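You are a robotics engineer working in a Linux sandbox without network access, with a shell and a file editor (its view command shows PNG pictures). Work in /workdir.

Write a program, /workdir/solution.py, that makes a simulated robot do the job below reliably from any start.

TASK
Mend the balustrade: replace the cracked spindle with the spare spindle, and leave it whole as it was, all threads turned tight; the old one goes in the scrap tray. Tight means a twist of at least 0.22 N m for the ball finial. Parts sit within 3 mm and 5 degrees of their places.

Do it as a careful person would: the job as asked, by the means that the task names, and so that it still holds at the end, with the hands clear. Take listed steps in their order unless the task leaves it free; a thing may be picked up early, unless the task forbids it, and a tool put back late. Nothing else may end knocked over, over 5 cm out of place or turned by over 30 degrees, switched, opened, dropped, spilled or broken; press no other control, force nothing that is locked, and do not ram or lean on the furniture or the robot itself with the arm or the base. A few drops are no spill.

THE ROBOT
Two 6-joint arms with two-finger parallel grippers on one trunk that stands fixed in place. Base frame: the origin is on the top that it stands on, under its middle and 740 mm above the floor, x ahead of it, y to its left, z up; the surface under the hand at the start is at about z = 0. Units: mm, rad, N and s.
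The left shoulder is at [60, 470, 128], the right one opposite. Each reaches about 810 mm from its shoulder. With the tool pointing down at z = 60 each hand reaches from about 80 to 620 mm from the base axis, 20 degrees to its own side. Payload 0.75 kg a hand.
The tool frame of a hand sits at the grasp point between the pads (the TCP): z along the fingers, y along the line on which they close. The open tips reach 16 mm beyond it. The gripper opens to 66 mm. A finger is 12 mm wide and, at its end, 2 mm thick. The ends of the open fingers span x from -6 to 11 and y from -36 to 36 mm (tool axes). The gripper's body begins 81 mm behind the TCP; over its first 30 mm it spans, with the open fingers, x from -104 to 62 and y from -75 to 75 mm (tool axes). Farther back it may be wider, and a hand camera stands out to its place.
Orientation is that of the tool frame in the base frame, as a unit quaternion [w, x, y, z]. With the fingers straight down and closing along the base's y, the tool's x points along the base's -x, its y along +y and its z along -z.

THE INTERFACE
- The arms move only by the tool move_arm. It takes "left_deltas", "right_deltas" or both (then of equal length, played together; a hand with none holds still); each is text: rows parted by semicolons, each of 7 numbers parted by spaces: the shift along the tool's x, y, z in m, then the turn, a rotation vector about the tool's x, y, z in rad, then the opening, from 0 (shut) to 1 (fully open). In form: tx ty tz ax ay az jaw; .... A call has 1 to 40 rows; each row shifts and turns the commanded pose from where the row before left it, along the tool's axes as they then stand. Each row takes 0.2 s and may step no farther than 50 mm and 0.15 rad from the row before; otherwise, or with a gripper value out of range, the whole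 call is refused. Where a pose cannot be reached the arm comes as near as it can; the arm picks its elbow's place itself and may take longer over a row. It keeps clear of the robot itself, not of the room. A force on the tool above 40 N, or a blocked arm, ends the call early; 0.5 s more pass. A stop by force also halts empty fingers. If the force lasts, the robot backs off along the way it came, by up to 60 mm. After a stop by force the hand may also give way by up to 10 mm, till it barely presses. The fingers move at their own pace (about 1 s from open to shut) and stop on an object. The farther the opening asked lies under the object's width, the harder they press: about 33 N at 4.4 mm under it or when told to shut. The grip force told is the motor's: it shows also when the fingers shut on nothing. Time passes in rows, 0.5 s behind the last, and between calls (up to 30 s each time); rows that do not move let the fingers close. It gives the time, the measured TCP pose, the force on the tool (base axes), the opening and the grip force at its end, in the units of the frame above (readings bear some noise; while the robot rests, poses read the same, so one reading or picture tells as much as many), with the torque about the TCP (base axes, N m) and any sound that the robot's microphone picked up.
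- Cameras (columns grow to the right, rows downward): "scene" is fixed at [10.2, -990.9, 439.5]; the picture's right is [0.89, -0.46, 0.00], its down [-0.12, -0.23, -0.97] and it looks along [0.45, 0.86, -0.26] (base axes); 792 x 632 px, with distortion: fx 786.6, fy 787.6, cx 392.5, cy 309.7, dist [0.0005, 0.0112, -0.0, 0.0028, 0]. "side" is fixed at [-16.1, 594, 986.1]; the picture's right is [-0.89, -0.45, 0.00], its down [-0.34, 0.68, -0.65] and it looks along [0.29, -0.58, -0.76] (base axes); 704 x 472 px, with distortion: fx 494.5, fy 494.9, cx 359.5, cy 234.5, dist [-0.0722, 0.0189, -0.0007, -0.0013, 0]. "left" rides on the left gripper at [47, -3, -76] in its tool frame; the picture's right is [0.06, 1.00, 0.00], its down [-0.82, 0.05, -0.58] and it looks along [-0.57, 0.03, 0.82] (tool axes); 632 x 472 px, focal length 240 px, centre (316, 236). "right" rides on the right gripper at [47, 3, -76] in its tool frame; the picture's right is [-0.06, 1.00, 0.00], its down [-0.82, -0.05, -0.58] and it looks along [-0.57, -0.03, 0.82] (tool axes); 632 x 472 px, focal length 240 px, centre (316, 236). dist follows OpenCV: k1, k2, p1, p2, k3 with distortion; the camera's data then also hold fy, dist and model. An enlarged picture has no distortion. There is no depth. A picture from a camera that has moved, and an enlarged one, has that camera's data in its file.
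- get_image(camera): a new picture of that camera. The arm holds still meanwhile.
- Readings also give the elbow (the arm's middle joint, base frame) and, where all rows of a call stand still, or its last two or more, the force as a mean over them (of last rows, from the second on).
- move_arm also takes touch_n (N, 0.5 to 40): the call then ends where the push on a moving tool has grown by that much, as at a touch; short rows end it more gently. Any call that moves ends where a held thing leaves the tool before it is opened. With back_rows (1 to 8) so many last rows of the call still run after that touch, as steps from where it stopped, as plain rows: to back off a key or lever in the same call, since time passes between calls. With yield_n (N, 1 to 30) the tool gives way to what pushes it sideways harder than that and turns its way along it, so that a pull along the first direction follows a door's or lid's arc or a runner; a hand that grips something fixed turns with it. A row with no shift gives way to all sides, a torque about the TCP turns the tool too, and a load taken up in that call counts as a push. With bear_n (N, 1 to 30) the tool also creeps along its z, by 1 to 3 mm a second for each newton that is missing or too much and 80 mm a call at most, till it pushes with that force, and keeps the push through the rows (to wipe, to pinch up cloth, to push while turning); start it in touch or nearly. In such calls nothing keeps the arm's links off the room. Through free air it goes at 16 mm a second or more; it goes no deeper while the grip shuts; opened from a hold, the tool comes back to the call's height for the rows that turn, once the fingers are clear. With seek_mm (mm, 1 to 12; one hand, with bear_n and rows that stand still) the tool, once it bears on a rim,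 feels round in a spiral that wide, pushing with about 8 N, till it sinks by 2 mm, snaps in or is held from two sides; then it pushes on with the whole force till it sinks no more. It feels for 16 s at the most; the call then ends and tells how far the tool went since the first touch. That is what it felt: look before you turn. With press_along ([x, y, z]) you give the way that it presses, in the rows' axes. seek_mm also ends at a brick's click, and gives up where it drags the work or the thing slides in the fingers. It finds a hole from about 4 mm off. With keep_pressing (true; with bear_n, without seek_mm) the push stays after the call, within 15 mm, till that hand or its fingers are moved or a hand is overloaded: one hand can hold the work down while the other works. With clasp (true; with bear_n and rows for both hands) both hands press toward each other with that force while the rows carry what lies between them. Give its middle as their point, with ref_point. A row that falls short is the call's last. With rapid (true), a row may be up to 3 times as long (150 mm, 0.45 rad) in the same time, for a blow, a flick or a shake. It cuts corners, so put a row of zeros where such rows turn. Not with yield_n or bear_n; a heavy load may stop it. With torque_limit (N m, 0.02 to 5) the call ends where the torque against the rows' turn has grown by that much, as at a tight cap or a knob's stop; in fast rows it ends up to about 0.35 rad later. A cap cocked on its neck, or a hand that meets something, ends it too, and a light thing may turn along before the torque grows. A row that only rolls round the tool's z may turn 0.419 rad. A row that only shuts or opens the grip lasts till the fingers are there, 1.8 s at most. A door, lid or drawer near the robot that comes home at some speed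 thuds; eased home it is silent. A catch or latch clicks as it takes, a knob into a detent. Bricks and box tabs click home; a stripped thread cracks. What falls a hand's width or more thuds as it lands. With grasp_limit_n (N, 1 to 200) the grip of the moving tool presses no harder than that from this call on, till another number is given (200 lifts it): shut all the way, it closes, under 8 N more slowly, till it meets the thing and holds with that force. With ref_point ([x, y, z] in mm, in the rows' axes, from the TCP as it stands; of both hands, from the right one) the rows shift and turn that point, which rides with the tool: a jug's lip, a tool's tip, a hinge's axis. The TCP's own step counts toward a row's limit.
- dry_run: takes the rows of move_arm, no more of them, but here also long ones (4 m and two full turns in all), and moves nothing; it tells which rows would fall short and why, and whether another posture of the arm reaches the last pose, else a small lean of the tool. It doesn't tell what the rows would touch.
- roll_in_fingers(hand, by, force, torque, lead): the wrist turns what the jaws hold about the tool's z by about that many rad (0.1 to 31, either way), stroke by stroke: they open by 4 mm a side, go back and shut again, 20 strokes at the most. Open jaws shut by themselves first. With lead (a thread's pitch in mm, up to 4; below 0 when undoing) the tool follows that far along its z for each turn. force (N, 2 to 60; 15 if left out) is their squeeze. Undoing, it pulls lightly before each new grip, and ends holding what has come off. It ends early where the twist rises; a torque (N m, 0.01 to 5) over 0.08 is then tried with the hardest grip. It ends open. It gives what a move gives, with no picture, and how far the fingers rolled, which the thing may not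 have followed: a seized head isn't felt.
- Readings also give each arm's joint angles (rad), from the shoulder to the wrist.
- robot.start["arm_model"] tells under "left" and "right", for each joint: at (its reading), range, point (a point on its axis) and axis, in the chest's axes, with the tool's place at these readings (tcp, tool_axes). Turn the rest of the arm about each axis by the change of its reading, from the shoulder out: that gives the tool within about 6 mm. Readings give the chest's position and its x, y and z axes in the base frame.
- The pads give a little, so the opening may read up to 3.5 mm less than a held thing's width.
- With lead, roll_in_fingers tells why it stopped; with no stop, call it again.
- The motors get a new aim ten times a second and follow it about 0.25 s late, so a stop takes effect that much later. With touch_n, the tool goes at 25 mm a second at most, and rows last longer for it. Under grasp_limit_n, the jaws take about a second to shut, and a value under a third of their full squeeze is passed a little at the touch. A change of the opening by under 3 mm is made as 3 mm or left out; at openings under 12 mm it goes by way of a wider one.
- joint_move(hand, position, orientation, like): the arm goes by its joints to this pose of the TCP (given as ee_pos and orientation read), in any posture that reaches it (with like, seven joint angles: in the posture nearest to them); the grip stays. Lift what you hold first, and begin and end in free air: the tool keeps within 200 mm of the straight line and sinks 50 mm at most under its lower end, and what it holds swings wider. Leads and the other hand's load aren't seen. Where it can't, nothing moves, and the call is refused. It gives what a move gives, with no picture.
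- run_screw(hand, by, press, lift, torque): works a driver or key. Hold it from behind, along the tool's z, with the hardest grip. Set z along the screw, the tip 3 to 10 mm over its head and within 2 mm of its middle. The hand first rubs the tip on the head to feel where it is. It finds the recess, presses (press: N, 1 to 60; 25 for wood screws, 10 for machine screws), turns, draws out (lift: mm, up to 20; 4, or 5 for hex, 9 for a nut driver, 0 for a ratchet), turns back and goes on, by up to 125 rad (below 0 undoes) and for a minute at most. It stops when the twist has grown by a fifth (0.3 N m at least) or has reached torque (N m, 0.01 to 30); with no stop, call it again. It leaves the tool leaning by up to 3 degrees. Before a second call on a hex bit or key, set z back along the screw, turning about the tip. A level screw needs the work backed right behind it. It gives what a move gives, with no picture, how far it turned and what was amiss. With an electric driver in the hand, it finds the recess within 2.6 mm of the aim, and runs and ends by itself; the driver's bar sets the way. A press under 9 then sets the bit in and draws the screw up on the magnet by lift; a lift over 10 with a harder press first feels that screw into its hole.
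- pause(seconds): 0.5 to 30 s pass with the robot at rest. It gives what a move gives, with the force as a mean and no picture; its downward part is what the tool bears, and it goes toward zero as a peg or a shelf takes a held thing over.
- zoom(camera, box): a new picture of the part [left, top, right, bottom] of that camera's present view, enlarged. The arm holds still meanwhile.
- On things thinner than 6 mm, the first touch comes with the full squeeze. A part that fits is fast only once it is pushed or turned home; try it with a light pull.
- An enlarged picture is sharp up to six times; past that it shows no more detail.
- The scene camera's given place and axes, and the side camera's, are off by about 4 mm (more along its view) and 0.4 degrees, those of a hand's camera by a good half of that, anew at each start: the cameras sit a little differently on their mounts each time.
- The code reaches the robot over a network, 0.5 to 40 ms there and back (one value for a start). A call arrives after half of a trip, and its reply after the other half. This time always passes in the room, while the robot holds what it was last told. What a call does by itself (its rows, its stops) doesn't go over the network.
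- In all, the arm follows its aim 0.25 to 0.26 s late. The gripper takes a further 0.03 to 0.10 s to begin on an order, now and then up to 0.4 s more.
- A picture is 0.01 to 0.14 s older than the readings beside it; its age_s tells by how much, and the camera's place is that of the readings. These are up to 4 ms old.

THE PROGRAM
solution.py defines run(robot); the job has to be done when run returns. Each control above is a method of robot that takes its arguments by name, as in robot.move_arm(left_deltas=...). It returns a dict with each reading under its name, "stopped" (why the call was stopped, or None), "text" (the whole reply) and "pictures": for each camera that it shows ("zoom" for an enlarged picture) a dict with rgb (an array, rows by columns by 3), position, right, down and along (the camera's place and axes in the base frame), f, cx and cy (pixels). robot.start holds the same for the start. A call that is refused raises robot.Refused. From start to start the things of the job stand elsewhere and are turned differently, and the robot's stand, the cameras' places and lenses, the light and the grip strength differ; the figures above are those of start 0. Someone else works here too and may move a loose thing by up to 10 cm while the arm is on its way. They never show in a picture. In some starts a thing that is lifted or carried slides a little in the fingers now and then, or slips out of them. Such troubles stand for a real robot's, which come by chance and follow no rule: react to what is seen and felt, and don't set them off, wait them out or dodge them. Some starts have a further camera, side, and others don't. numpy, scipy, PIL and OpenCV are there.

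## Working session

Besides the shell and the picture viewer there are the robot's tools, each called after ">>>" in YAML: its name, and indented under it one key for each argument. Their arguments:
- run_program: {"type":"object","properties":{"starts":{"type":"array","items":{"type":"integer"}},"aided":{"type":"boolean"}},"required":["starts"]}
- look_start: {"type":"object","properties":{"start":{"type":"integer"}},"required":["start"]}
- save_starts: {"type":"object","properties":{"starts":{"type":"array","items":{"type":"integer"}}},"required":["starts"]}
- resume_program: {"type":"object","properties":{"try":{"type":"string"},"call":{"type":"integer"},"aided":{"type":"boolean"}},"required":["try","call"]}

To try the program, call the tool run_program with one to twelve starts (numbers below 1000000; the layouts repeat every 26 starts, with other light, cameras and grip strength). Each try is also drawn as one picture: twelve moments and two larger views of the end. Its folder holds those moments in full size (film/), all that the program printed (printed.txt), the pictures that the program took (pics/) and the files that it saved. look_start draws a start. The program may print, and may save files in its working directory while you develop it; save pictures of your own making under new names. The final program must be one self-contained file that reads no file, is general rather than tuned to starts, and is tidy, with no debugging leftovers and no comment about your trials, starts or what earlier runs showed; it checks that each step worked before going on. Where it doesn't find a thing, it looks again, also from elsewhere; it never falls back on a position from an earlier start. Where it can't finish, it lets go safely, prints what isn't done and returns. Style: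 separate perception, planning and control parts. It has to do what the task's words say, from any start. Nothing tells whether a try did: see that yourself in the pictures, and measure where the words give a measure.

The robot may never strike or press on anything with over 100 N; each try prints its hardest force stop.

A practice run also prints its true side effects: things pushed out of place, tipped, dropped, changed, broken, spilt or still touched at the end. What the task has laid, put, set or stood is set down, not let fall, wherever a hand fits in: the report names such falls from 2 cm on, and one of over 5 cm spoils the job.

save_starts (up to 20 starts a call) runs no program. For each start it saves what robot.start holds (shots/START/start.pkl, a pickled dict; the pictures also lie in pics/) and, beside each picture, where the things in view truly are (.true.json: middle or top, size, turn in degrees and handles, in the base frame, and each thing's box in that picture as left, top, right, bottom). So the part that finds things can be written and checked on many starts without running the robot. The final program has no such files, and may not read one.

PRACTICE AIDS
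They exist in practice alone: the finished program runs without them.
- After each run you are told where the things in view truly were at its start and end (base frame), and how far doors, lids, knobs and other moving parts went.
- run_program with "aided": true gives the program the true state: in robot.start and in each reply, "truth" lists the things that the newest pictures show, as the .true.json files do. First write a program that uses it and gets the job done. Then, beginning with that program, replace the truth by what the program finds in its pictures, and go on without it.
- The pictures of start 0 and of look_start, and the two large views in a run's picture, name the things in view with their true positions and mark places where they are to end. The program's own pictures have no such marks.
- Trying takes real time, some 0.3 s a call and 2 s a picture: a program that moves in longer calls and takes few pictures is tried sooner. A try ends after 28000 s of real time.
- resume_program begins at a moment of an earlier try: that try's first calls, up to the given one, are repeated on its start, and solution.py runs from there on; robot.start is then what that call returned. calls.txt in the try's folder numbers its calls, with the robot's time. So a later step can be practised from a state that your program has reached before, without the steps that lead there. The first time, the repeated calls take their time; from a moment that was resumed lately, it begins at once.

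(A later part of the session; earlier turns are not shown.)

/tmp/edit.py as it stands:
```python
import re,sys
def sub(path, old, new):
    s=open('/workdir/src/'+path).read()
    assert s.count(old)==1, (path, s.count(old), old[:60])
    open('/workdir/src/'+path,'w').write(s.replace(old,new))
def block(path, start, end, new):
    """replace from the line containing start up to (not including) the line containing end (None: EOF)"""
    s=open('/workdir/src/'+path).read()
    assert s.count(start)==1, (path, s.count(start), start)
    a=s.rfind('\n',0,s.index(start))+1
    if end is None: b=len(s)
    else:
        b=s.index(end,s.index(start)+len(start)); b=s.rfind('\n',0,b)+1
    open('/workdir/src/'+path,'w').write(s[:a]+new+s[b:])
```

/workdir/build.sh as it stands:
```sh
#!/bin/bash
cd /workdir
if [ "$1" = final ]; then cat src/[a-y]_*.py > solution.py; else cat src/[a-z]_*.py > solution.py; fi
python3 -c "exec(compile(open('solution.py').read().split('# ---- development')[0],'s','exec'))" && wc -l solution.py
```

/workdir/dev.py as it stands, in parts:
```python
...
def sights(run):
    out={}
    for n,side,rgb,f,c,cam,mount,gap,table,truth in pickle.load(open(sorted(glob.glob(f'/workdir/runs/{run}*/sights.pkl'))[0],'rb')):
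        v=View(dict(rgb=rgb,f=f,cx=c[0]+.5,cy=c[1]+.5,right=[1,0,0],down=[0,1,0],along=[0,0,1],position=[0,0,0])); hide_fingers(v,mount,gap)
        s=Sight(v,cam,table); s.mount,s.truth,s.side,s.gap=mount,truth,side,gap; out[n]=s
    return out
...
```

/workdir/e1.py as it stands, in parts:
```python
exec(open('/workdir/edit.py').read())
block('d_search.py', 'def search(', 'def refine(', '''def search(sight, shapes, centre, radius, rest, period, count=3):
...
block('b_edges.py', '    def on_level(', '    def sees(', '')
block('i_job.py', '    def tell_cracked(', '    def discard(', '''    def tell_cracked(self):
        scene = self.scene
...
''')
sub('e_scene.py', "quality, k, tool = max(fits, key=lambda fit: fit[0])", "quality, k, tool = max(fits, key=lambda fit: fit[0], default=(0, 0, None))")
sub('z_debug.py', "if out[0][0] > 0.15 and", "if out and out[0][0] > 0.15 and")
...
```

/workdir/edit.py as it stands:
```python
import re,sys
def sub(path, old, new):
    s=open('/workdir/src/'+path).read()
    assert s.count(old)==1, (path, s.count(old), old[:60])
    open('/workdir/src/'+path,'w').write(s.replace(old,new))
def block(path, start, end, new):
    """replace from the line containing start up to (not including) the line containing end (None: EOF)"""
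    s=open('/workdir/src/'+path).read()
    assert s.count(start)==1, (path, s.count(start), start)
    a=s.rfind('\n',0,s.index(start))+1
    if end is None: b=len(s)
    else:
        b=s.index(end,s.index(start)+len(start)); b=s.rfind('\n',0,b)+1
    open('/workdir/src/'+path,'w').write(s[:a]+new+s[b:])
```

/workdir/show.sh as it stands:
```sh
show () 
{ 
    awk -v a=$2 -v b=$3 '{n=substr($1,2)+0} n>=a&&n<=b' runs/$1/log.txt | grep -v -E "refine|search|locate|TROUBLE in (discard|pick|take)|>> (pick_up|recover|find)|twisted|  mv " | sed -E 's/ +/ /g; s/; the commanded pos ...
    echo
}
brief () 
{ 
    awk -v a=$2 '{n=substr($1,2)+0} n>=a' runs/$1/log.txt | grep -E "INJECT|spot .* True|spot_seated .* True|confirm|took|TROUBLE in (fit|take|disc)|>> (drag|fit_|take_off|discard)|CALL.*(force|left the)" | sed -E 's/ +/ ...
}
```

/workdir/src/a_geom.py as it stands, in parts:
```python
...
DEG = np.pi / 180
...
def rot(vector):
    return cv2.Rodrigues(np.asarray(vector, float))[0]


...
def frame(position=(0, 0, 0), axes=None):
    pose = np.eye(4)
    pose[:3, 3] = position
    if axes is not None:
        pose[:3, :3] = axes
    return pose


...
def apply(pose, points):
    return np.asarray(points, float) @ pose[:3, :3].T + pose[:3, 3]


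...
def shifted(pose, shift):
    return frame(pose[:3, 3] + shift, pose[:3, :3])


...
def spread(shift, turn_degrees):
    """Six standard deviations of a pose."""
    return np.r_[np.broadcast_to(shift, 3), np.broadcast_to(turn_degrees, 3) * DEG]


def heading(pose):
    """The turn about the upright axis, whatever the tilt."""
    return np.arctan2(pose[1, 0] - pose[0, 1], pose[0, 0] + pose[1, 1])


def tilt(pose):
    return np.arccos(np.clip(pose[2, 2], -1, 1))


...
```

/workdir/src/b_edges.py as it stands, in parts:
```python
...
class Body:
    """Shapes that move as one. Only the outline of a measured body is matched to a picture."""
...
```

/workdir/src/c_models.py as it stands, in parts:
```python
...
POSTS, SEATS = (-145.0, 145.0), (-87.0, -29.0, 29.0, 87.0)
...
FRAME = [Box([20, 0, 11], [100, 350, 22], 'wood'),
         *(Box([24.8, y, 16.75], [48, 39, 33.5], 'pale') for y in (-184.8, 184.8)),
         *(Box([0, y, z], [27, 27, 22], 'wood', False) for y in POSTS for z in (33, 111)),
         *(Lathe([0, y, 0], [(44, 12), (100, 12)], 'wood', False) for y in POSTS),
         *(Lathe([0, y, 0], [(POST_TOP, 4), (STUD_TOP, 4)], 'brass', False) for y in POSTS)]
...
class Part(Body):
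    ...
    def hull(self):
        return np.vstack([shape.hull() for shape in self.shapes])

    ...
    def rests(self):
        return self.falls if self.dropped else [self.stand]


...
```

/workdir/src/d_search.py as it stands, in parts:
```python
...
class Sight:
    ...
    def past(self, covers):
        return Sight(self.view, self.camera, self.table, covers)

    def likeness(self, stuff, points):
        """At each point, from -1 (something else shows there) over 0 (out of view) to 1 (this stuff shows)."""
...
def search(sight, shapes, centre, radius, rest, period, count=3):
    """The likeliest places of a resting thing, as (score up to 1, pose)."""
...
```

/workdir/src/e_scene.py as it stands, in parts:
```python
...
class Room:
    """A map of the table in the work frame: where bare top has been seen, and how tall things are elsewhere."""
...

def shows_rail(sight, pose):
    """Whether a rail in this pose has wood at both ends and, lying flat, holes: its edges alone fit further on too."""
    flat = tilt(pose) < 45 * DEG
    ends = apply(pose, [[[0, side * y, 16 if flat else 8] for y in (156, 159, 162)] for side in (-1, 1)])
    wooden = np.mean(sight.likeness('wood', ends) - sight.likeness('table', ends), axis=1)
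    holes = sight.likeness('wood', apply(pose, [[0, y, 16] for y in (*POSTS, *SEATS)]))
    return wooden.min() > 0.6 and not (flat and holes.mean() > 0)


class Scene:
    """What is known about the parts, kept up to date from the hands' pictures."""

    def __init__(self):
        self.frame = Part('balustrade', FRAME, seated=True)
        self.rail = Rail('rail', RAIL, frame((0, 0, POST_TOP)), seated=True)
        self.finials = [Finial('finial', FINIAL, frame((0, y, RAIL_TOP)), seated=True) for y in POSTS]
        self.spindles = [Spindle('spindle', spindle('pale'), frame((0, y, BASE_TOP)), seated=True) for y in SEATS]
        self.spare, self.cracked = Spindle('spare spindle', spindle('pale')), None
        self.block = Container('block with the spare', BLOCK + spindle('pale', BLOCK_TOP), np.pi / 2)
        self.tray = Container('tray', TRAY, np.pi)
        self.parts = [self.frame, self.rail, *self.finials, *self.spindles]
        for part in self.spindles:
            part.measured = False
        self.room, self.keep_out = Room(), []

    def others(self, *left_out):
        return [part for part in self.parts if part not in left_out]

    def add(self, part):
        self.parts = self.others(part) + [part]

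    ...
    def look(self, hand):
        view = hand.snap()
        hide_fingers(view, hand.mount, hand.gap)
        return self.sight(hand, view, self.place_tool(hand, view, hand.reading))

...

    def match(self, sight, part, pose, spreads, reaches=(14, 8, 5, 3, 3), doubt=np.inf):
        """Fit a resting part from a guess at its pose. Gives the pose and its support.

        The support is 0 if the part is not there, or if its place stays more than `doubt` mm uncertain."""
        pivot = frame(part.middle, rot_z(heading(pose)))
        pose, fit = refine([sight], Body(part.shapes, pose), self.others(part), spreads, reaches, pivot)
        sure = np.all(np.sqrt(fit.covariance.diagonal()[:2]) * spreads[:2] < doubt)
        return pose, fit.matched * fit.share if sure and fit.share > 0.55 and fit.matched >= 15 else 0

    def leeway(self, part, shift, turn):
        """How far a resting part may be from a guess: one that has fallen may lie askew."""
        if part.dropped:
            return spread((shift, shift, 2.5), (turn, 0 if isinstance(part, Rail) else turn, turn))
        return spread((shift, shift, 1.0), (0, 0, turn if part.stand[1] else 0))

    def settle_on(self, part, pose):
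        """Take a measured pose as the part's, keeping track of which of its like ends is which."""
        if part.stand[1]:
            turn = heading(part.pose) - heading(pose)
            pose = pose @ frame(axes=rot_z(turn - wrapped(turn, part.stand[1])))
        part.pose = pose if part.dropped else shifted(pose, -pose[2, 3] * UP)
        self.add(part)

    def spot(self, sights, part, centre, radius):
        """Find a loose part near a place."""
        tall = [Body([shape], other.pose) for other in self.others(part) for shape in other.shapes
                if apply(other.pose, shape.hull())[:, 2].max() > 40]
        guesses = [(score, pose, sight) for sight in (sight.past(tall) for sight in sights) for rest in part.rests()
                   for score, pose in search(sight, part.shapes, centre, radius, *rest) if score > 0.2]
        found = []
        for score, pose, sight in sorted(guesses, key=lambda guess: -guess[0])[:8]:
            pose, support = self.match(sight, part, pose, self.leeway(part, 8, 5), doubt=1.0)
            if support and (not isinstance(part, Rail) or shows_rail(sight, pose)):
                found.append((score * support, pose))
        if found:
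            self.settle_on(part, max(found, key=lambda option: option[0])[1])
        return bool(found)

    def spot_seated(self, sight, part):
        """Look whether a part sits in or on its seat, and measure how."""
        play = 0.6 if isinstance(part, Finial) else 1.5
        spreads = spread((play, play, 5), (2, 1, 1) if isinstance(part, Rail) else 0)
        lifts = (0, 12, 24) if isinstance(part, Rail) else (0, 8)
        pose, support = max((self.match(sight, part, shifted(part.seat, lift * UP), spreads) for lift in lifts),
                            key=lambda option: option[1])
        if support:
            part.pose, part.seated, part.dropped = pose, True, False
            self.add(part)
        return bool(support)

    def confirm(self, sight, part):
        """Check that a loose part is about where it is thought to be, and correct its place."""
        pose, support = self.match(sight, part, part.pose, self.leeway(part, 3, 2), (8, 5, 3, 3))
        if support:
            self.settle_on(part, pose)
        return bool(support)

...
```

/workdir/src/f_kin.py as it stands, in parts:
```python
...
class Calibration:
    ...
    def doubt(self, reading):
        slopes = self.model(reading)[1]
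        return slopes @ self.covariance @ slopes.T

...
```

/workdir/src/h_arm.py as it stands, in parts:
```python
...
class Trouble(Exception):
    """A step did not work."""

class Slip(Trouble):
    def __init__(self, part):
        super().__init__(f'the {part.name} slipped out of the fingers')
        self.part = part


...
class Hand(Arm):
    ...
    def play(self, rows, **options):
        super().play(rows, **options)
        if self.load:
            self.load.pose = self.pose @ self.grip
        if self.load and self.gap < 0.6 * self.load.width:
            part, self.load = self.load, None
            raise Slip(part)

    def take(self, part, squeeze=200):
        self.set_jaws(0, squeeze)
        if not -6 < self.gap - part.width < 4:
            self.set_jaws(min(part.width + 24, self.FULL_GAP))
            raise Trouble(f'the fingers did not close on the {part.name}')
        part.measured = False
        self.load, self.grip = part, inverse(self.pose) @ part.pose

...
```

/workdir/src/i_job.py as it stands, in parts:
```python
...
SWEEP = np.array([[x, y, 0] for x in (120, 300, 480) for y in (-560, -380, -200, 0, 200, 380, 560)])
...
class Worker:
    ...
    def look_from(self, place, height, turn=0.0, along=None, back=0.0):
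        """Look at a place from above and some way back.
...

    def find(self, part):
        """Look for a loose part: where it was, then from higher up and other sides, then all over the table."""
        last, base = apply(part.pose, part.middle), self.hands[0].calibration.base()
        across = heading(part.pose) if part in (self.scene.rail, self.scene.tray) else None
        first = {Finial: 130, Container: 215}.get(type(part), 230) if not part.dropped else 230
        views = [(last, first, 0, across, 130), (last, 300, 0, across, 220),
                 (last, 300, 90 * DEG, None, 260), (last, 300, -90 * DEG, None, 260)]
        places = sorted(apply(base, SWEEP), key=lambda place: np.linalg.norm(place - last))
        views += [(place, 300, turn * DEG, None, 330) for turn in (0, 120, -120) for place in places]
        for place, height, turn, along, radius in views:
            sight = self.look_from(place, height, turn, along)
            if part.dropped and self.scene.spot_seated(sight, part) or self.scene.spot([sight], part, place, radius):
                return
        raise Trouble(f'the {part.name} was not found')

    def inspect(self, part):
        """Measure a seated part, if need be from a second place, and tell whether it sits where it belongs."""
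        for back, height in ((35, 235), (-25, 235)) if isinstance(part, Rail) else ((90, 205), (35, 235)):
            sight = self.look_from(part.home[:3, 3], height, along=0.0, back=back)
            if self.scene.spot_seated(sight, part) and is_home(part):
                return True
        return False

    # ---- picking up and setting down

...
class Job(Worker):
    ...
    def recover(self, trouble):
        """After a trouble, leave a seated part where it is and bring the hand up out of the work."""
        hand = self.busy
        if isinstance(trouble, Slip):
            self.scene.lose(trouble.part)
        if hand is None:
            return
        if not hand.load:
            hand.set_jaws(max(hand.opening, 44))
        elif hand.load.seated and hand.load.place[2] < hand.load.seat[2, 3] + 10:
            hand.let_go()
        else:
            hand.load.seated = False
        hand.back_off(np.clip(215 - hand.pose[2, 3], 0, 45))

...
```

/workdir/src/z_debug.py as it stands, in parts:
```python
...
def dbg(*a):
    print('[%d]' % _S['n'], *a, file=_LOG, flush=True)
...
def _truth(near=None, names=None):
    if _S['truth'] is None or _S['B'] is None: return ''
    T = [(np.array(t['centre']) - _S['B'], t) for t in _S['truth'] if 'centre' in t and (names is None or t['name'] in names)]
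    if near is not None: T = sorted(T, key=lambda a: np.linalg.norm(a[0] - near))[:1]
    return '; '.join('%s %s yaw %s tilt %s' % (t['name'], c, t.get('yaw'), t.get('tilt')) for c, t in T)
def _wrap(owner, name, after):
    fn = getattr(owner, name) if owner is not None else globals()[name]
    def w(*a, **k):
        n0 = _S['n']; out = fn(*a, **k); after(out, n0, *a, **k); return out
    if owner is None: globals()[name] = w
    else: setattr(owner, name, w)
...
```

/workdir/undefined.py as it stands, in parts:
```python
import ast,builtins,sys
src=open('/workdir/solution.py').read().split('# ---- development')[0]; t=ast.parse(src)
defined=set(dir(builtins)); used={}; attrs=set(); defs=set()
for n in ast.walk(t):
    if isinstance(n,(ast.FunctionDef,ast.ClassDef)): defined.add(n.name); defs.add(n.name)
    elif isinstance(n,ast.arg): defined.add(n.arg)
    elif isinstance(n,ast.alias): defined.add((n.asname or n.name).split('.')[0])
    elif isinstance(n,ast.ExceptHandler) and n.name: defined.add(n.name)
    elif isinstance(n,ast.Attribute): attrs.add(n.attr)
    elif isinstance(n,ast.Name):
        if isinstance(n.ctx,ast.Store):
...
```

```bash
cd /workdir && cat > /tmp/e4.py <<'EOF'
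exec(open('/workdir/edit.py').read())
block('e_scene.py', 'def shows_rail(', 'class Scene:', '''def rail_evidence(sight, pose, others):
    """From -2 (the rail is not there) over 0 (an end is out of sight) to 2 (both ends and any holes show).

    Its long edges and its row of holes alone would also fit one hole further on."""
    flat = tilt(pose) < 45 * DEG

    def wooden(sight, reach):
        points = apply(pose, [[[-9, side * (reach + y), 16 if flat else 8] for y in (-3, 0, 3)] for side in (-1, 1)])
        return np.mean(sight.likeness('wood', points) - sight.likeness('table', points), axis=1)

    holes = sight.likeness('wood', apply(pose, [[0, y, 16] for y in (*POSTS, *SEATS)]))
    if flat and holes.mean() > 0 or wooden(sight.past(others), 180).max() > 1:
        return -2
    return wooden(sight, 158).min()


''')
sub('e_scene.py', '''    def match(self, sight, part, pose, spreads, reaches=(14, 8, 5, 3, 3), doubt=np.inf):
        """Fit a resting part from a guess at its pose. Gives the pose and its support.

        The support is 0 if the part is not there, or if its place stays more than `doubt` mm uncertain."""
''', '''    def match(self, sight, part, pose, spreads, reaches=(14, 8, 5, 3, 3), strict=False):
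        """Fit a resting part from a guess at its pose. Gives the pose and its support.

        The support is 0 if the part is not there or, when strict, if the picture leaves its place in doubt."""
''')
sub('e_scene.py', '''        sure = np.all(np.sqrt(fit.covariance.diagonal()[:2]) * spreads[:2] < doubt)
        return pose, fit.matched * fit.share if sure and fit.share > 0.55 and fit.matched >= 15 else 0
''', '''        doubt = np.max(np.sqrt(fit.covariance.diagonal()[:2]) * spreads[:2])
        if fit.share < 0.55 or fit.matched < 15 or strict and doubt > 1:
            return pose, 0
        if part is self.rail and rail_evidence(sight, pose, self.others(part)) < (0.6 if strict else -0.6):
            return pose, 0
        return pose, fit.matched * fit.share
''')
block('e_scene.py', '    def spot(self', '    def confirm(', '''    def spot(self, sights, part, centre, radius):
        """Find a loose part near a place. The likeliest guess is kept as a hint for a closer look."""
        tall = [Body([shape], other.pose) for other in self.others(part) for shape in other.shapes
                if apply(other.pose, shape.hull())[:, 2].max() > 40]
        guesses = [(score, pose, sight) for sight in (sight.past(tall) for sight in sights) for rest in part.rests()
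                   for score, pose in search(sight, part.shapes, centre, radius, *rest) if score > 0.2]
        guesses, found = sorted(guesses, key=lambda guess: -guess[0])[:8], []
        self.hint = guesses[0][1] if guesses and guesses[0][0] > 0.35 else None
        for score, pose, sight in guesses:
            pose, support = self.match(sight, part, pose, self.leeway(part, 8, 5), strict=True)
            found += [(score * support, pose)] if support else []
        if found:
            self.settle_on(part, max(found, key=lambda option: option[0])[1])
        return bool(found)

    def spot_seated(self, sight, part):
        """Look whether a part sits in or on its seat, and measure how. A rail may sit one hole further on."""
        play = 0.6 if isinstance(part, Finial) else 1.5
        spreads, offsets = spread((play, play, 5), 0), [(0, 0, 0), (0, 0, 8)]
        if isinstance(part, Rail):
            spreads, offsets = spread((play, play, 5), (2, 1, 1)), [(0, 0, 0), (0, 0, 12), (0, 0, 24)]
            offsets += [(0, side * (SEATS[1] - SEATS[0]), 4) for side in (-1, 1)]
        fits = [self.match(sight, part, shifted(part.seat, offset), spreads) for offset in offsets]
        fits = [(support, pose) for pose, support in fits if support and pose[2, 3] > part.seat[2, 3] - 4]
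        if fits:
            part.pose, part.seated, part.dropped = max(fits, key=lambda fit: fit[0])[1], True, False
            self.add(part)
        return bool(fits)

''')
sub('e_scene.py', 'self.room, self.keep_out = Room(), []', 'self.room, self.keep_out, self.hint = Room(), [], None')
block('i_job.py', '    def find(self', '    def inspect(', '''    def find(self, part):
        """Look for a loose part: where it was, then from higher up and other sides, then all over the table."""
        def close_view(pose, height=0):
            along = heading(pose) if part in (self.scene.rail, self.scene.tray) else None
            height = max(height, {Finial: 130, Spindle: 150, Container: 215, Rail: 230}[type(part)])
            return apply(pose, part.middle), height, 0, along, 130 + max(height - 230, 0)

        last, base, hints = apply(part.pose, part.middle), self.hands[0].calibration.base(), []
        views = [close_view(part.pose, 230 * part.dropped), close_view(part.pose, 300),
                 (last, 300, 90 * DEG, None, 260), (last, 300, -90 * DEG, None, 260)]
        places = sorted(apply(base, SWEEP), key=lambda place: np.linalg.norm(place - last))
        views += [(place, 300, turn * DEG, None, 330) for turn in (0, 120, -120) for place in places]
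        while views:
            place, height, turn, along, radius = views.pop(0)
            sight = self.look_from(place, height, turn, along)
            if part.dropped and self.scene.spot_seated(sight, part) or self.scene.spot([sight], part, place, radius):
                return
            hint = self.scene.hint
            if hint is not None and len(hints) < 15 and all(np.linalg.norm(hint - other) > 60 for other in hints):
                hints.append(hint)
                views.insert(0, close_view(hint))
        raise Trouble(f'the {part.name} was not found')

''')
sub('h_arm.py', '''class Slip(Trouble):
    def __init__(self, part):
        super().__init__(f'the {part.name} slipped out of the fingers')
''', '''class Lost(Trouble):
    """A part is no longer where it was thought to be."""

    def __init__(self, part, reason):
        super().__init__(f'the {part.name} {reason}')
''')
sub('h_arm.py', "raise Slip(part)", "raise Lost(part, 'slipped out of the fingers')")
sub('h_arm.py', "raise Trouble(f'the fingers did not close on the {part.name}')", "raise Lost(part, 'did not come between the fingers')")
sub('i_job.py', 'isinstance(trouble, Slip)', 'isinstance(trouble, Lost)')
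s = open('/workdir/src/z_debug.py').read()
import re
s = re.sub(r"_wrap\(None, 'shows_rail'.*\n", "_wrap(None, 'rail_evidence', lambda out, n0, sight, pose, o: dbg('  evidence %.1f' % out, pose[:3, 3], _truth(names=['top rail'])))\n", s)
open('/workdir/src/z_debug.py', 'w').write(s)
EOF
python3 /tmp/e4.py && ./build.sh && python3 undefined.py && cat > t2.py <<'EOF'
exec(open('dev.py').read())
import re
out={}
for run in sorted(glob.glob('runs/01[5689]_*')):
    r=run.split('/')[1]
    try: S=sights(r)
    except Exception as e: continue
    for l in open(run+'/log.txt'):
        m=re.match(r'\[(\d+)\]\s+(spot|confirm|spot_seated) rail True \[(.*?)\] rv\[(.*?)\]',l)
        if m and int(m[1]) in S:
            P=frame(np.array(m[3].split(),float),rot(np.array(m[4].split(),float)*DEG)); s=S[int(m[1])]
            e=rail_evidence(s,P,[Body(FRAME,np.eye(4))])
            t=re.search(r'mid \[(.*?)\] .*?\[(.*?)\]',l); d=np.linalg.norm(np.array(t[1].split(),float)-np.array(t[2].split(),float))
            out.setdefault((m[2],'wrong' if d>8 else 'right'),[]).append(round(float(e),1))
for k,v in out.items(): print(k,len(v),sorted(v)[:12],'..',max(v))
EOF
python3 t2.py
```

```text
2195 solution.py
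undefined {}
unused []
long [843, 927, 1083, 1240, 1414]
('spot', 'right') 45 [0.6, 0.8, 0.8, 0.9, 0.9, 0.9, 0.9, 1.0, 1.0, 1.0, 1.1, 1.1] .. 1.9
('confirm', 'right') 32 [0.0, 0.0, 0.0, 0.0, 0.0, 0.0, 0.0, 0.0, 0.0, 0.0, 0.0, 0.0] .. 0.0
('spot_seated', 'right') 26 [0.6, 0.6, 0.6, 0.7, 0.7, 0.7, 0.7, 0.7, 0.8, 0.8, 0.8, 0.8] .. 1.7
('spot', 'wrong') 2 [-2.0, -2.0] .. -2.0
('spot_seated', 'wrong') 20 [-2.0, -2.0, -2.0, -2.0, -2.0, -2.0, -2.0, -2.0, -2.0, -2.0, -2.0, -2.0] .. 0.0
('confirm', 'wrong') 2 [-2.0, -2.0] .. -2.0
```

```bash
cd /workdir && python3 - <<'EOF'
exec(open('/workdir/edit.py').read())
sub('e_scene.py', '''        points = apply(pose, [[[-9, side * (reach + y), 16 if flat else 8] for y in (-3, 0, 3)] for side in (-1, 1)])
''', '''        patch = np.array([[x, reach + y, 16 if flat else 8] for x in (-9, -3, 3, 9) for y in (-2, 2)])
        points = apply(pose, [patch, patch * [1, -1, 1]])
''')
sub('e_scene.py', '(0.6 if strict else -0.6)', '(0.4 if strict else -0.6)')
EOF
./build.sh; python3 t2.py
```

```text
2196 solution.py
('spot', 'right') 45 [1.2, 1.4, 1.4, 1.4, 1.5, 1.5, 1.5, 1.5, 1.5, 1.5, 1.5, 1.5] .. 1.9
('confirm', 'right') 32 [0.0, 0.0, 0.0, 0.0, 0.0, 0.0, 0.0, 0.0, 0.0, 0.0, 0.0, 0.0] .. 0.0
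('spot_seated', 'right') 26 [0.9, 1.0, 1.1, 1.1, 1.1, 1.1, 1.1, 1.2, 1.2, 1.2, 1.2, 1.2] .. 1.6
('spot', 'wrong') 2 [-2.0, -2.0] .. -2.0
('spot_seated', 'wrong') 20 [-2.0, -2.0, -2.0, -2.0, -2.0, -2.0, -2.0, -2.0, -2.0, -2.0, -2.0, -2.0] .. 0.0
('confirm', 'wrong') 2 [-2.0, -2.0] .. -2.0
```

>>> run_program:
  starts: [1705,1631,1938,1843,1128,1722]
  aided: true

```text
start 1705: the program ran to its end; ended at 1312 s after 715 calls; force stops 0; side effects: none; picture: runs/020_start1705/film.png
truly, at the start (base frame, mm): spindle middle [235.0, -13.0, 71.0], turned -90.0 degrees; spindle middle [235.0, -71.0, 71.0], turned -90.0 degrees; spare spindle middle [308.0, -361.0, 75.0], turned -80.0 degrees; spindle middle [235.0, -187.0, 71.0], turned -90.0 degrees; top rail middle [235.0, -100.0, 130.0], turned -90.0 degrees; ball finial middle [235.0, 45.0, 159.0], turned -90.0 degrees; ball finial middle [235.0, -245.0, 159.0], turned -90.0 degrees; cracked spindle middle [235.0, -129.0, 71.0], turned -90.0 degrees; gallery scrap top [235.0, 245.0, 4.0], turned -90.0 degrees; drilled block middle [308.0, -361.0, 13.0], turned -80.0 degrees; scrap tray middle [235.0, 245.0, 18.0], turned -90.0 degrees; leaflet middle [588.0, -470.0, 133.0], turned -82.0 degrees
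truly, at the end (base frame, mm): spindle middle [235.0, -13.0, 71.0], turned -90.0 degrees; spindle middle [235.0, -71.0, 71.0], turned -90.0 degrees; spare spindle middle [235.0, -129.0, 71.0], turned -14.0 degrees; spindle middle [235.0, -187.0, 71.0], turned -90.0 degrees; top rail middle [235.0, -100.0, 130.0], turned -90.0 degrees; ball finial middle [235.0, 45.0, 159.0], turned 128.0 degrees; ball finial middle [235.0, -245.0, 160.0], turned 80.0 degrees; cracked spindle middle [235.0, 250.0, 14.0], turned -3.0 degrees; gallery scrap top [235.0, 245.0, 4.0], turned -90.0 degrees; drilled block middle [308.0, -361.0, 13.0], turned -80.0 degrees; scrap tray middle [235.0, 245.0, 18.0], turned -90.0 degrees; leaflet middle [588.0, -470.0, 133.0], turned -82.0 degrees

start 1631: the program ran to its end; ended at 1274 s after 694 calls; force stops 0; side effects: none; picture: runs/020_start1631/film.png
truly, at the start (base frame, mm): spindle middle [285.0, 37.0, 71.0], turned -90.0 degrees; spindle middle [285.0, -21.0, 71.0], turned -90.0 degrees; spare spindle middle [189.0, -319.0, 75.0], turned -111.0 degrees; spindle middle [285.0, -137.0, 71.0], turned -90.0 degrees; top rail middle [285.0, -50.0, 130.0], turned -90.0 degrees; ball finial middle [285.0, 95.0, 159.0], turned -90.0 degrees; ball finial middle [285.0, -195.0, 159.0], turned -90.0 degrees; cracked spindle middle [285.0, -79.0, 71.0], turned -90.0 degrees; gallery scrap top [285.0, 295.0, 4.0], turned -90.0 degrees; scrap tray middle [285.0, 295.0, 18.0], turned -90.0 degrees; drilled block middle [189.0, -319.0, 13.0], turned -111.0 degrees; leaflet middle [529.0, -449.0, 133.0], turned -82.0 degrees
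truly, at the end (base frame, mm): spindle middle [285.0, 37.0, 71.0], turned -90.0 degrees; spindle middle [285.0, -21.0, 71.0], turned -90.0 degrees; spare spindle middle [285.0, -79.0, 71.0], turned -72.0 degrees; spindle middle [285.0, -137.0, 71.0], turned -90.0 degrees; top rail middle [285.0, -50.0, 130.0], turned -90.0 degrees; ball finial middle [285.0, 95.0, 160.0], turned 130.0 degrees; ball finial middle [285.0, -195.0, 160.0], turned 123.0 degrees; cracked spindle middle [284.0, 302.0, 14.0], turned -3.0 degrees; gallery scrap top [285.0, 295.0, 4.0], turned -90.0 degrees; drilled block middle [189.0, -319.0, 13.0], turned -111.0 degrees; scrap tray middle [285.0, 295.0, 18.0], turned -90.0 degrees; leaflet middle [529.0, -449.0, 133.0], turned -82.0 degrees

start 1938: the program ran to its end; ended at 1181 s after 696 calls; force stops 0; side effects: none; picture: runs/020_start1938/film.png
truly, at the start (base frame, mm): spindle middle [285.0, 37.0, 71.0], turned -90.0 degrees; spindle middle [285.0, -21.0, 71.0], turned -90.0 degrees; spare spindle middle [218.0, -281.0, 75.0], turned -104.0 degrees; spindle middle [285.0, -137.0, 71.0], turned -90.0 degrees; top rail middle [285.0, -50.0, 130.0], turned -90.0 degrees; ball finial middle [285.0, 95.0, 159.0], turned -90.0 degrees; ball finial middle [285.0, -195.0, 159.0], turned -90.0 degrees; cracked spindle middle [285.0, -79.0, 71.0], turned -90.0 degrees; gallery scrap top [285.0, 295.0, 4.0], turned -90.0 degrees; drilled block middle [218.0, -281.0, 13.0], turned -104.0 degrees; scrap tray middle [285.0, 295.0, 18.0], turned -90.0 degrees
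truly, at the end (base frame, mm): spindle middle [285.0, 37.0, 71.0], turned -90.0 degrees; spindle middle [285.0, -21.0, 71.0], turned -90.0 degrees; spare spindle middle [285.0, -79.0, 71.0], turned -64.0 degrees; spindle middle [285.0, -137.0, 71.0], turned -90.0 degrees; top rail middle [286.0, -50.0, 130.0], turned -90.0 degrees; ball finial middle [285.0, 95.0, 160.0], turned 136.0 degrees; ball finial middle [187.0, -467.0, 17.0], turned 104.0 degrees; cracked spindle middle [284.0, 299.0, 14.0], turned -3.0 degrees; gallery scrap top [285.0, 295.0, 4.0], turned -90.0 degrees; drilled block middle [218.0, -282.0, 13.0], turned -104.0 degrees; scrap tray middle [285.0, 295.0, 18.0], turned -90.0 degrees
Not done: screw a finial on tight, as the finial did not come between the fingers.

start 1843: the program ran to its end; ended at 1299 s after 740 calls; force stops 0; side effects: none; picture: runs/020_start1843/film.png
truly, at the start (base frame, mm): spindle middle [285.0, 37.0, 71.0], turned -90.0 degrees; spindle middle [285.0, -21.0, 71.0], turned -90.0 degrees; spare spindle middle [269.0, -358.0, 75.0], turned -125.0 degrees; spindle middle [285.0, -137.0, 71.0], turned -90.0 degrees; top rail middle [285.0, -50.0, 130.0], turned -90.0 degrees; ball finial middle [285.0, 95.0, 159.0], turned -90.0 degrees; ball finial middle [285.0, -195.0, 159.0], turned -90.0 degrees; cracked spindle middle [285.0, -79.0, 71.0], turned -90.0 degrees; gallery scrap top [285.0, 295.0, 4.0], turned -90.0 degrees; scrap tray middle [285.0, 295.0, 18.0], turned -90.0 degrees; drilled block middle [269.0, -358.0, 13.0], turned -125.0 degrees; leaflet middle [521.0, -441.0, 133.0], turned -99.0 degrees
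truly, at the end (base frame, mm): spindle middle [285.0, 37.0, 71.0], turned -90.0 degrees; spindle middle [285.0, -21.0, 71.0], turned -90.0 degrees; spare spindle middle [285.0, -79.0, 71.0], turned -63.0 degrees; spindle middle [285.0, -137.0, 71.0], turned -90.0 degrees; top rail middle [284.0, -50.0, 130.0], turned -90.0 degrees; ball finial middle [285.0, 95.0, 160.0], turned -82.0 degrees; ball finial middle [285.0, -195.0, 160.0], turned 133.0 degrees; cracked spindle middle [283.0, 301.0, 14.0], turned -177.0 degrees; gallery scrap top [285.0, 295.0, 4.0], turned -90.0 degrees; drilled block middle [270.0, -358.0, 13.0], turned -125.0 degrees; scrap tray middle [285.0, 295.0, 18.0], turned -90.0 degrees; leaflet middle [521.0, -441.0, 133.0], turned -99.0 degrees

start 1128: the program ran to its end; ended at 1284 s after 714 calls; force stops 0; side effects: none; picture: runs/020_start1128/film.png
truly, at the start (base frame, mm): spindle middle [285.0, 37.0, 71.0], turned -90.0 degrees; spindle middle [285.0, -21.0, 71.0], turned -90.0 degrees; spare spindle middle [231.0, -372.0, 75.0], turned -64.0 degrees; spindle middle [285.0, -137.0, 71.0], turned -90.0 degrees; top rail middle [285.0, -50.0, 130.0], turned -90.0 degrees; ball finial middle [285.0, 95.0, 159.0], turned -90.0 degrees; ball finial middle [285.0, -195.0, 159.0], turned -90.0 degrees; cracked spindle middle [285.0, -79.0, 71.0], turned -90.0 degrees; gallery scrap top [285.0, 295.0, 4.0], turned -90.0 degrees; drilled block middle [231.0, -372.0, 13.0], turned -64.0 degrees; scrap tray middle [285.0, 295.0, 18.0], turned -90.0 degrees
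truly, at the end (base frame, mm): spindle middle [285.0, 37.0, 71.0], turned -90.0 degrees; spindle middle [285.0, -21.0, 71.0], turned -90.0 degrees; spare spindle middle [285.0, -79.0, 71.0], turned -5.0 degrees; spindle middle [285.0, -137.0, 71.0], turned -90.0 degrees; top rail middle [285.0, -50.0, 130.0], turned -90.0 degrees; ball finial middle [285.0, 95.0, 159.0], turned 169.0 degrees; ball finial middle [285.0, -195.0, 160.0], turned 147.0 degrees; cracked spindle middle [283.0, 301.0, 14.0], turned -2.0 degrees; gallery scrap top [285.0, 295.0, 4.0], turned -90.0 degrees; drilled block middle [231.0, -372.0, 13.0], turned -64.0 degrees; scrap tray middle [285.0, 295.0, 18.0], turned -90.0 degrees; leaflet middle [594.0, -440.0, 133.0], turned -99.0 degrees

start 1722: the program ran to its end; ended at 938 s after 555 calls; force stops 0; side effects: none; picture: runs/020_start1722/film.png
truly, at the start (base frame, mm): spindle middle [235.0, 37.0, 71.0], turned -90.0 degrees; spindle middle [235.0, -21.0, 71.0], turned -90.0 degrees; spare spindle middle [319.0, -319.0, 75.0], turned -86.0 degrees; spindle middle [235.0, -137.0, 71.0], turned -90.0 degrees; top rail middle [235.0, -50.0, 130.0], turned -90.0 degrees; ball finial middle [235.0, 95.0, 159.0], turned -90.0 degrees; ball finial middle [235.0, -195.0, 159.0], turned -90.0 degrees; cracked spindle middle [235.0, -79.0, 71.0], turned -90.0 degrees; gallery scrap top [235.0, 295.0, 4.0], turned -90.0 degrees; drilled block middle [319.0, -319.0, 13.0], turned -86.0 degrees; scrap tray middle [235.0, 295.0, 18.0], turned -90.0 degrees; leaflet middle [551.0, -441.0, 133.0], turned -75.0 degrees
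truly, at the end (base frame, mm): spindle middle [235.0, 37.0, 71.0], turned -90.0 degrees; spindle middle [235.0, -21.0, 71.0], turned -90.0 degrees; spare spindle middle [235.0, -79.0, 71.0], turned -26.0 degrees; spindle middle [235.0, -137.0, 71.0], turned -90.0 degrees; top rail middle [57.0, -56.0, 8.0], turned -96.0 degrees; ball finial middle [98.0, 152.0, 22.0], turned -16.0 degrees; ball finial middle [388.0, -119.0, 22.0], turned -15.0 degrees; cracked spindle middle [235.0, 281.0, 14.0], turned -3.0 degrees; gallery scrap top [235.0, 294.0, 4.0], turned -90.0 degrees; scrap tray middle [235.0, 294.0, 18.0], turned -90.0 degrees; drilled block middle [318.0, -319.0, 13.0], turned -86.0 degrees; leaflet middle [551.0, -441.0, 133.0], turned -75.0 degrees
Not done: put the rail back, as the rail did not come between the fingers.
Not done: the later steps, so the balustrade is not mended.
```

```bash
cd /workdir; . ./show.sh; n=$(grep INJECT runs/020_start1722/log.txt | sed -E 's/\[([0-9]+)\].*/\1/'); brief 020_start1722 $n 24 | cut -c1-150; echo; n=$(grep INJECT runs/020_start1938/log.txt | sed -E 's/\[([0-9]+)\].*/\1/'); brief 020_start1938 $n 14| cut -c1-150; grep -E "route right" runs/020_start1938/log.txt | awk -v n=$n '{k=substr($1,2)+0} k>n' | grep -v "tilt 0\.[0-9] " | tr -s ' ' | head -5; grep -E "^\[" runs/020_start1938/log.txt | awk -v n=$n '{k=substr($1,2)+0} k>n' | grep CALL | grep -v torque | cut -c1-260 | head -3
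```

```text
[396] INJECT drop ('rail', 'fit_rail', 'near') [-24.8 -14.4 181.6] face 86.5 tilt 0.2
[398] TROUBLE in fit_rail the rail slipped out of the fingers
[400] >> fit_rail
[434] spot rail True [-179.7 -6. -0.6] rv[-0.4 0. -6. ] tilt 0 mid [-179.7 -5.9 7.4] top rail [-178. -6. 8.] yaw -96.0 tilt 180
[454] confirm rail True [-178.5 -5.7 0.4] rv[ 0.1 -0. -5.9] tilt 0 mid [-178.5 -5.7 8.4] top rail [-178. -6. 8.] yaw -96.0 tilt 180
[461] TROUBLE in fit_rail the rail did not come between the fingers
[463] >> fit_rail
[472] spot rail True [-179.3 -6.8 0.9] rv[-0.1 0. -5.8] tilt 0 mid [-179.3 -6.8 8.9] top rail [-178. -6. 8.] yaw -96.0 tilt 180
[486] confirm rail True [-178.7 -5.7 0.4] rv[ 0.1 -0. -5.9] tilt 0 mid [-178.7 -5.7 8.4] top rail [-178. -6. 8.] yaw -96.0 tilt 180
[493] TROUBLE in fit_rail the rail did not come between the fingers
[495] >> fit_rail
[504] spot rail True [-179.4 -6.6 1. ] rv[-0.1 0. -5.8] tilt 0 mid [-179.4 -6.6 9. ] top rail [-178. -6. 8.] yaw -96.0 tilt 180
[516] confirm rail True [-179. -6.1 0.5] rv[ 0.1 -0. -5.8] tilt 0 mid [-179. -6.1 8.5] top rail [-178. -6. 8.] yaw -96.0 tilt 180
[523] TROUBLE in fit_rail the rail did not come between the fingers
[525] >> fit_rail
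[534] spot rail True [-179.4 -6.6 0.9] rv[ 0. -0. -5.8] tilt 0 mid [-179.4 -6.6 8.9] top rail [-178. -6. 8.] yaw -96.0 tilt 180
[540] confirm rail True [-178.9 -5.8 0.4] rv[ 0.2 -0. -5.8] tilt 0 mid [-178.9 -5.8 8.4] top rail [-178. -6. 8.] yaw -96.0 tilt 180
[547] TROUBLE in fit_rail the rail did not come between the fingers

[448] INJECT drop ('finial', 'fit_finial', 'near') [ 8.8 -171.7 194.4] face 78.5 tilt 0.6
[450] TROUBLE in fit_finial the finial slipped out of the fingers
[452] >> fit_finial finial
[469] spot finial True [ -93.4 -412.8 -0.4] rv[ 0. -0.1 0. ] tilt 0 mid [ -93.4 -412.9 21.3] ball finial [ -98. -417. 17.] yaw 104.0 tilt 82
[475] confirm finial True [ -94.5 -413.8 -6.6] rv[-0.6 -0.6 0. ] tilt 1 mid [ -94.7 -413.6 15.1] ball finial [ -98. -417. 17.] yaw 104.0 tilt 82
[482] TROUBLE in fit_finial the finial did not come between the fingers
[484] >> fit_finial finial
[490] spot finial True [ -94.3 -414.6 -1.3] rv[0. 0. 0.] tilt 0 mid [ -94.3 -414.6 20.4] ball finial [ -98. -417. 17.] yaw 104.0 tilt 82
[506] confirm finial True [ -94.9 -414.3 -5.7] rv[ 0. -0. 0.] tilt 0 mid [ -94.9 -414.3 16. ] ball finial [ -98. -417. 17.] yaw 104.0 tilt 82
[513] TROUBLE in fit_finial the finial did not come between the fingers
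[515] >> fit_finial finial
[522] spot finial True [ -94.1 -414.6 -0.9] rv[0. 0. 0.] tilt 0 mid [ -94.1 -414.6 20.8] ball finial [ -98. -417. 17.] yaw 104.0 tilt 82
[538] confirm finial True [ -94.4 -413.6 -6. ] rv[-0. 0. 0.] tilt 0 mid [ -94.4 -413.5 15.7] ball finial [ -98. -417. 17.] yaw 104.0 tilt 82
[545] TROUBLE in fit_finial the finial did not come between the fingers
[553] route right [ -16 -414 229] [ -72 -393 107] -> [ -72.5 -392.6 46.6] face -135.4 tilt 48.0 room 107 15
```

```bash
cd /workdir && cat src/f_kin.py; sed -n 150,212p src/b_edges.py; awk 'length>120{print FILENAME":"FNR": "$0}' src/[a-i]*.py
```

```text
# ======================================================================================
# Planning: the arm's kinematics and its true pose
# ======================================================================================

class Kinematics:
    """One six-joint arm with a spherical wrist, built from the robot's own description of it."""
    JOINTS = [0, 1, 3, 4, 5, 6]

    def __init__(self, model, chest):
        self.limits = np.array(model['range'])[self.JOINTS]
        axes, points, pose = [], [], chest
        for joint in self.JOINTS:
            axis, point = unit(model['axis'][joint]), np.array(model['point'][joint])
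            axes.append(pose[:3, :3] @ axis)
            points.append(apply(pose, point))
            back = rot(-axis * model['at'][joint])
            pose = pose @ frame(point - back @ point, back)
        self.axes, self.points = np.array(axes), np.array(points)
        self.home = pose @ frame(model['tcp'], Rotation.from_matrix(np.array(model['tool_axes']).T).as_matrix())
        self.shoulder = self.points[1]

    def chain(self, angles):
        """The tool's pose, and each joint's axis and a point on it."""
        turn, shift, axes, points = np.eye(3), np.zeros(3), [], []
        for axis, point, angle in zip(self.axes, self.points, angles):
            axes.append(turn @ axis)
            points.append(turn @ point + shift)
            turn = turn @ rot(axis * angle)
            shift = points[-1] - turn @ point
        return frame(shift, turn) @ self.home, np.array(axes), np.array(points)

    def tool(self, angles):
        return self.chain(angles)[0]

    def jacobian(self, angles):
        pose, axes, points = self.chain(angles)
        return np.vstack([np.cross(axes, pose[:3, 3] - points).T, axes.T])

    def solve(self, pose, strict=True):
        """The elbow-up joint angles for a pose. If strict, None where the arm would be near its limits."""
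        upper, fore = self.points[2] - self.shoulder, np.linalg.norm(self.points[4] - self.points[2])
        wrist = apply(pose @ inverse(self.home), self.points[4]) - self.shoulder
        length, span = np.linalg.norm(upper), np.linalg.norm(wrist)
        if strict and not 150 < span < length + fore - 14:
            return None
        span = np.clip(span, 50, length + fore - 0.1)
        crook = np.arctan2(upper[0], upper[2])
        rise = np.arccos((span ** 2 + length ** 2 - fore ** 2) / (2 * span * length))
        bend = np.arccos((span ** 2 - length ** 2 - fore ** 2) / (2 * fore * length))
        first = [np.arctan2(wrist[1], wrist[0]) * np.sign(self.axes[0, 2]),
                 np.arctan2(np.hypot(*wrist[:2]), wrist[2]) - rise - crook, bend + crook]
        rest = self.tool([*first, 0, 0, 0])[:3, :3] @ self.home[:3, :3].T
        rest = rest.T @ pose[:3, :3] @ self.home[:3, :3].T
        roll, pitch = np.arctan2(rest[1, 2], rest[0, 2]), np.arccos(np.clip(rest[2, 2], -1, 1))
        spin = np.arctan2(rest[2, 1], -rest[2, 0])
        signs = np.sign(self.axes[3:] @ [0, 1, 1])
        options = [np.r_[first, signs * wrapped(np.array([roll + flip, side * pitch, spin + flip]))]
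                   for flip, side in ((0, 1), (np.pi, -1))]
        best = min(options, key=lambda angles: abs(angles[3]))
        inside = np.all((best > self.limits[:, 0] + 0.06) & (best < self.limits[:, 1] - 0.06))
        return best if inside or not strict else None


class Calibration:
    """Where an arm's tool truly is in the work frame, learnt from the hand's pictures.

    The unknowns are the robot's place in the work frame, the joints' offsets, their sag and the tool's seat."""
    SPREAD = np.r_[spread((60, 60, 3), (0.3, 0.3, 8)), 0.015, 0.02, 0.02, 0.04, 0.04, 0.04, 0.001, 0.003, 0.008,
                   spread(0.8, 0.3)]
    MISFIT = spread(0.4, 0.13)
    SAGGING, USUAL_SAG = [1, 2, 4], np.array([0.0, 0.004, -0.007])

    def __init__(self, kinematics, place):
        self.kinematics, self.place, self.samples = kinematics, place, []
        self.values, self.covariance = np.zeros(len(self.SPREAD)), np.diag(self.SPREAD ** 2)

    def model(self, reading):
        """The true pose for a reading, and its slopes with respect to the unknowns."""
        angles = self.kinematics.solve(reading, strict=False)
        nominal, axes, points = self.kinematics.chain(angles)
        loads = np.cross(apply(nominal, [-5, 0, -120]) - points, -UP)
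        levers = np.eye(6)[:, self.SAGGING] * np.sum(loads * axes, 1)[self.SAGGING] / [70, 100, 100]
        levers -= np.eye(6)[:, self.SAGGING] * [5.5, 3, 0]
        bent = angles + self.values[6:12] + levers @ (self.USUAL_SAG + self.values[12:15])
        place = nudged(self.place, self.values[:6])
        pose = place @ self.kinematics.tool(bent) @ inverse(nominal) @ reading @ nudged(np.eye(4), self.values[15:])
        carried = np.eye(6)
        carried[:3, 3:] = np.cross(np.eye(3), pose[:3, 3] - place[:3, 3]).T
        joints = np.kron(np.eye(2), place[:3, :3]) @ self.kinematics.jacobian(bent)
        return pose, np.c_[carried, joints, joints @ levers, np.kron(np.eye(2), pose[:3, :3])]

    def true(self, reading):
        return self.model(reading)[0]

    def doubt(self, reading):
        slopes = self.model(reading)[1]
        return slopes @ self.covariance @ slopes.T

    def base(self):
        """The robot's base frame in the work frame."""
        return nudged(self.place, self.values[:6])

    def aim(self, pose):
        """The reading at which the tool truly has this pose."""
        reading = inverse(self.base()) @ pose
        for _ in range(4):
            reading = reading @ inverse(self.true(reading)) @ pose
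        return reading

    def learn(self, reading, pose, covariance):
        self.samples.append((reading, pose, np.linalg.inv(covariance + np.diag(self.MISFIT ** 2))))
        for sweep in range(3):
            information, pull = np.diag(self.SPREAD ** -2), -self.values / self.SPREAD ** 2
            for reading, pose, weight in self.samples:
                expected, slopes = self.model(reading)
                miss = difference(pose, expected)
                weight = weight / (1 + (miss @ weight @ miss / 30 if sweep else 0))
                information, pull = information + slopes.T @ weight @ slopes, pull + slopes.T @ weight @ miss
            self.covariance = np.linalg.inv(information)
            self.values = self.values + self.covariance @ pull
    return np.c_[np.cos(angles), np.sin(angles), np.zeros(len(angles))]


def spaced(low, high, step):
    count = max(1, int(round((high - low) / step)))
    return low + (np.arange(count) + 0.5) * (high - low) / count


class Body:
    """Shapes that move as one. Only the outline of a measured body is matched to a picture."""

    def __init__(self, shapes, pose, measured=True):
        self.shapes, self.pose, self.measured = shapes, pose, measured


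class View:
    """A picture, free of distortion, with its pinhole model."""

    def __init__(self, picture):
        rgb = np.ascontiguousarray(picture['rgb'], np.uint8)
        self.f, self.centre = float(picture['f']), np.array([picture['cx'], picture['cy']]) - 0.5
        if picture.get('dist') is not None:
            lens = np.array([[self.f, 0, self.centre[0]], [0, picture.get('fy', self.f), self.centre[1]], [0, 0, 1]])
            ideal = lens.copy()
            ideal[1, 1] = self.f
            rgb = cv2.undistort(rgb, lens, np.asarray(picture['dist'], float), None, ideal)
        self.rgb = rgb.astype(np.float32)
        self.size = np.array(rgb.shape[1::-1])
        self.blind = np.zeros(rgb.shape[:2], np.uint8)

    def project(self, camera, points):
        local = apply(inverse(camera), points)
        return self.centre + self.f * local[..., :2] / np.maximum(local[..., 2:], 1.0)

    def rays(self, camera, pixels):
        flat = (np.atleast_2d(pixels) - self.centre) / self.f
        return unit(np.c_[flat, np.ones(len(flat))]) @ camera[:3, :3].T

    def sees(self, pixels, margin=3):
        inside = np.all((pixels >= margin) & (pixels <= self.size - 1 - margin), axis=-1)
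        spot = np.clip(np.round(pixels), 0, self.size - 1).astype(int)
        return inside & (self.blind[spot[..., 1], spot[..., 0]] == 0)

    def colours(self, pixels):
        flat = np.asarray(pixels, np.float32).reshape(len(pixels), -1, 2)
        found = cv2.remap(self.rgb, flat, None, cv2.INTER_LINEAR, borderMode=cv2.BORDER_REPLICATE)
        return found.reshape(np.shape(pixels)[:-1] + (3,))

    def silhouette(self, camera, bodies):
        mask = np.zeros_like(self.blind)
        for body in bodies:
            for shape in body.shapes:
                points = apply(body.pose, shape.hull())
                if np.all((points - camera[:3, 3]) @ camera[:3, 2] > 10):
                    corners = np.round(self.project(camera, points)).astype(np.int32)
                    cv2.fillConvexPoly(mask, cv2.convexHull(corners), 1)
        return mask


def tones(rgb):
    """Warmth (log red over green), blueness (log blue over green) and log brightness."""
    logs = np.log(np.maximum(rgb, 0) + 6)
    return np.stack([logs[..., 0] - logs[..., 1], logs[..., 2] - logs[..., 1], logs.mean(-1)], -1)
src/e_scene.py:156:             tool, _, fit = locate_tool(view, hand.mount, inverse(pose) @ reading, np.diag(spread(10, 2) ** 2), self.parts)
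src/e_scene.py:240:             if in_view and near and not part.seated and not self.match(sight, part, part.pose, self.leeway(part, 3, 2))[1]:
src/g_plan.py:9:                                                     ((-118, -90, -60), (-30, 0, 30), -95), ((-122,), (-30, 0, 30), -130))
src/g_plan.py:166:     return [backed(pose, max(0, max(floor, 0) + 2 - apply(pose, FINGER_TIPS)[:, 2].min()) / -pose[2, 2]) for pose in poses]
src/h_arm.py:120:             self.roughness = np.clip(self.roughness * (1 + 0.12 * np.clip(short / self.friction(last), -1, 1)), 0.6, 1.8)
```

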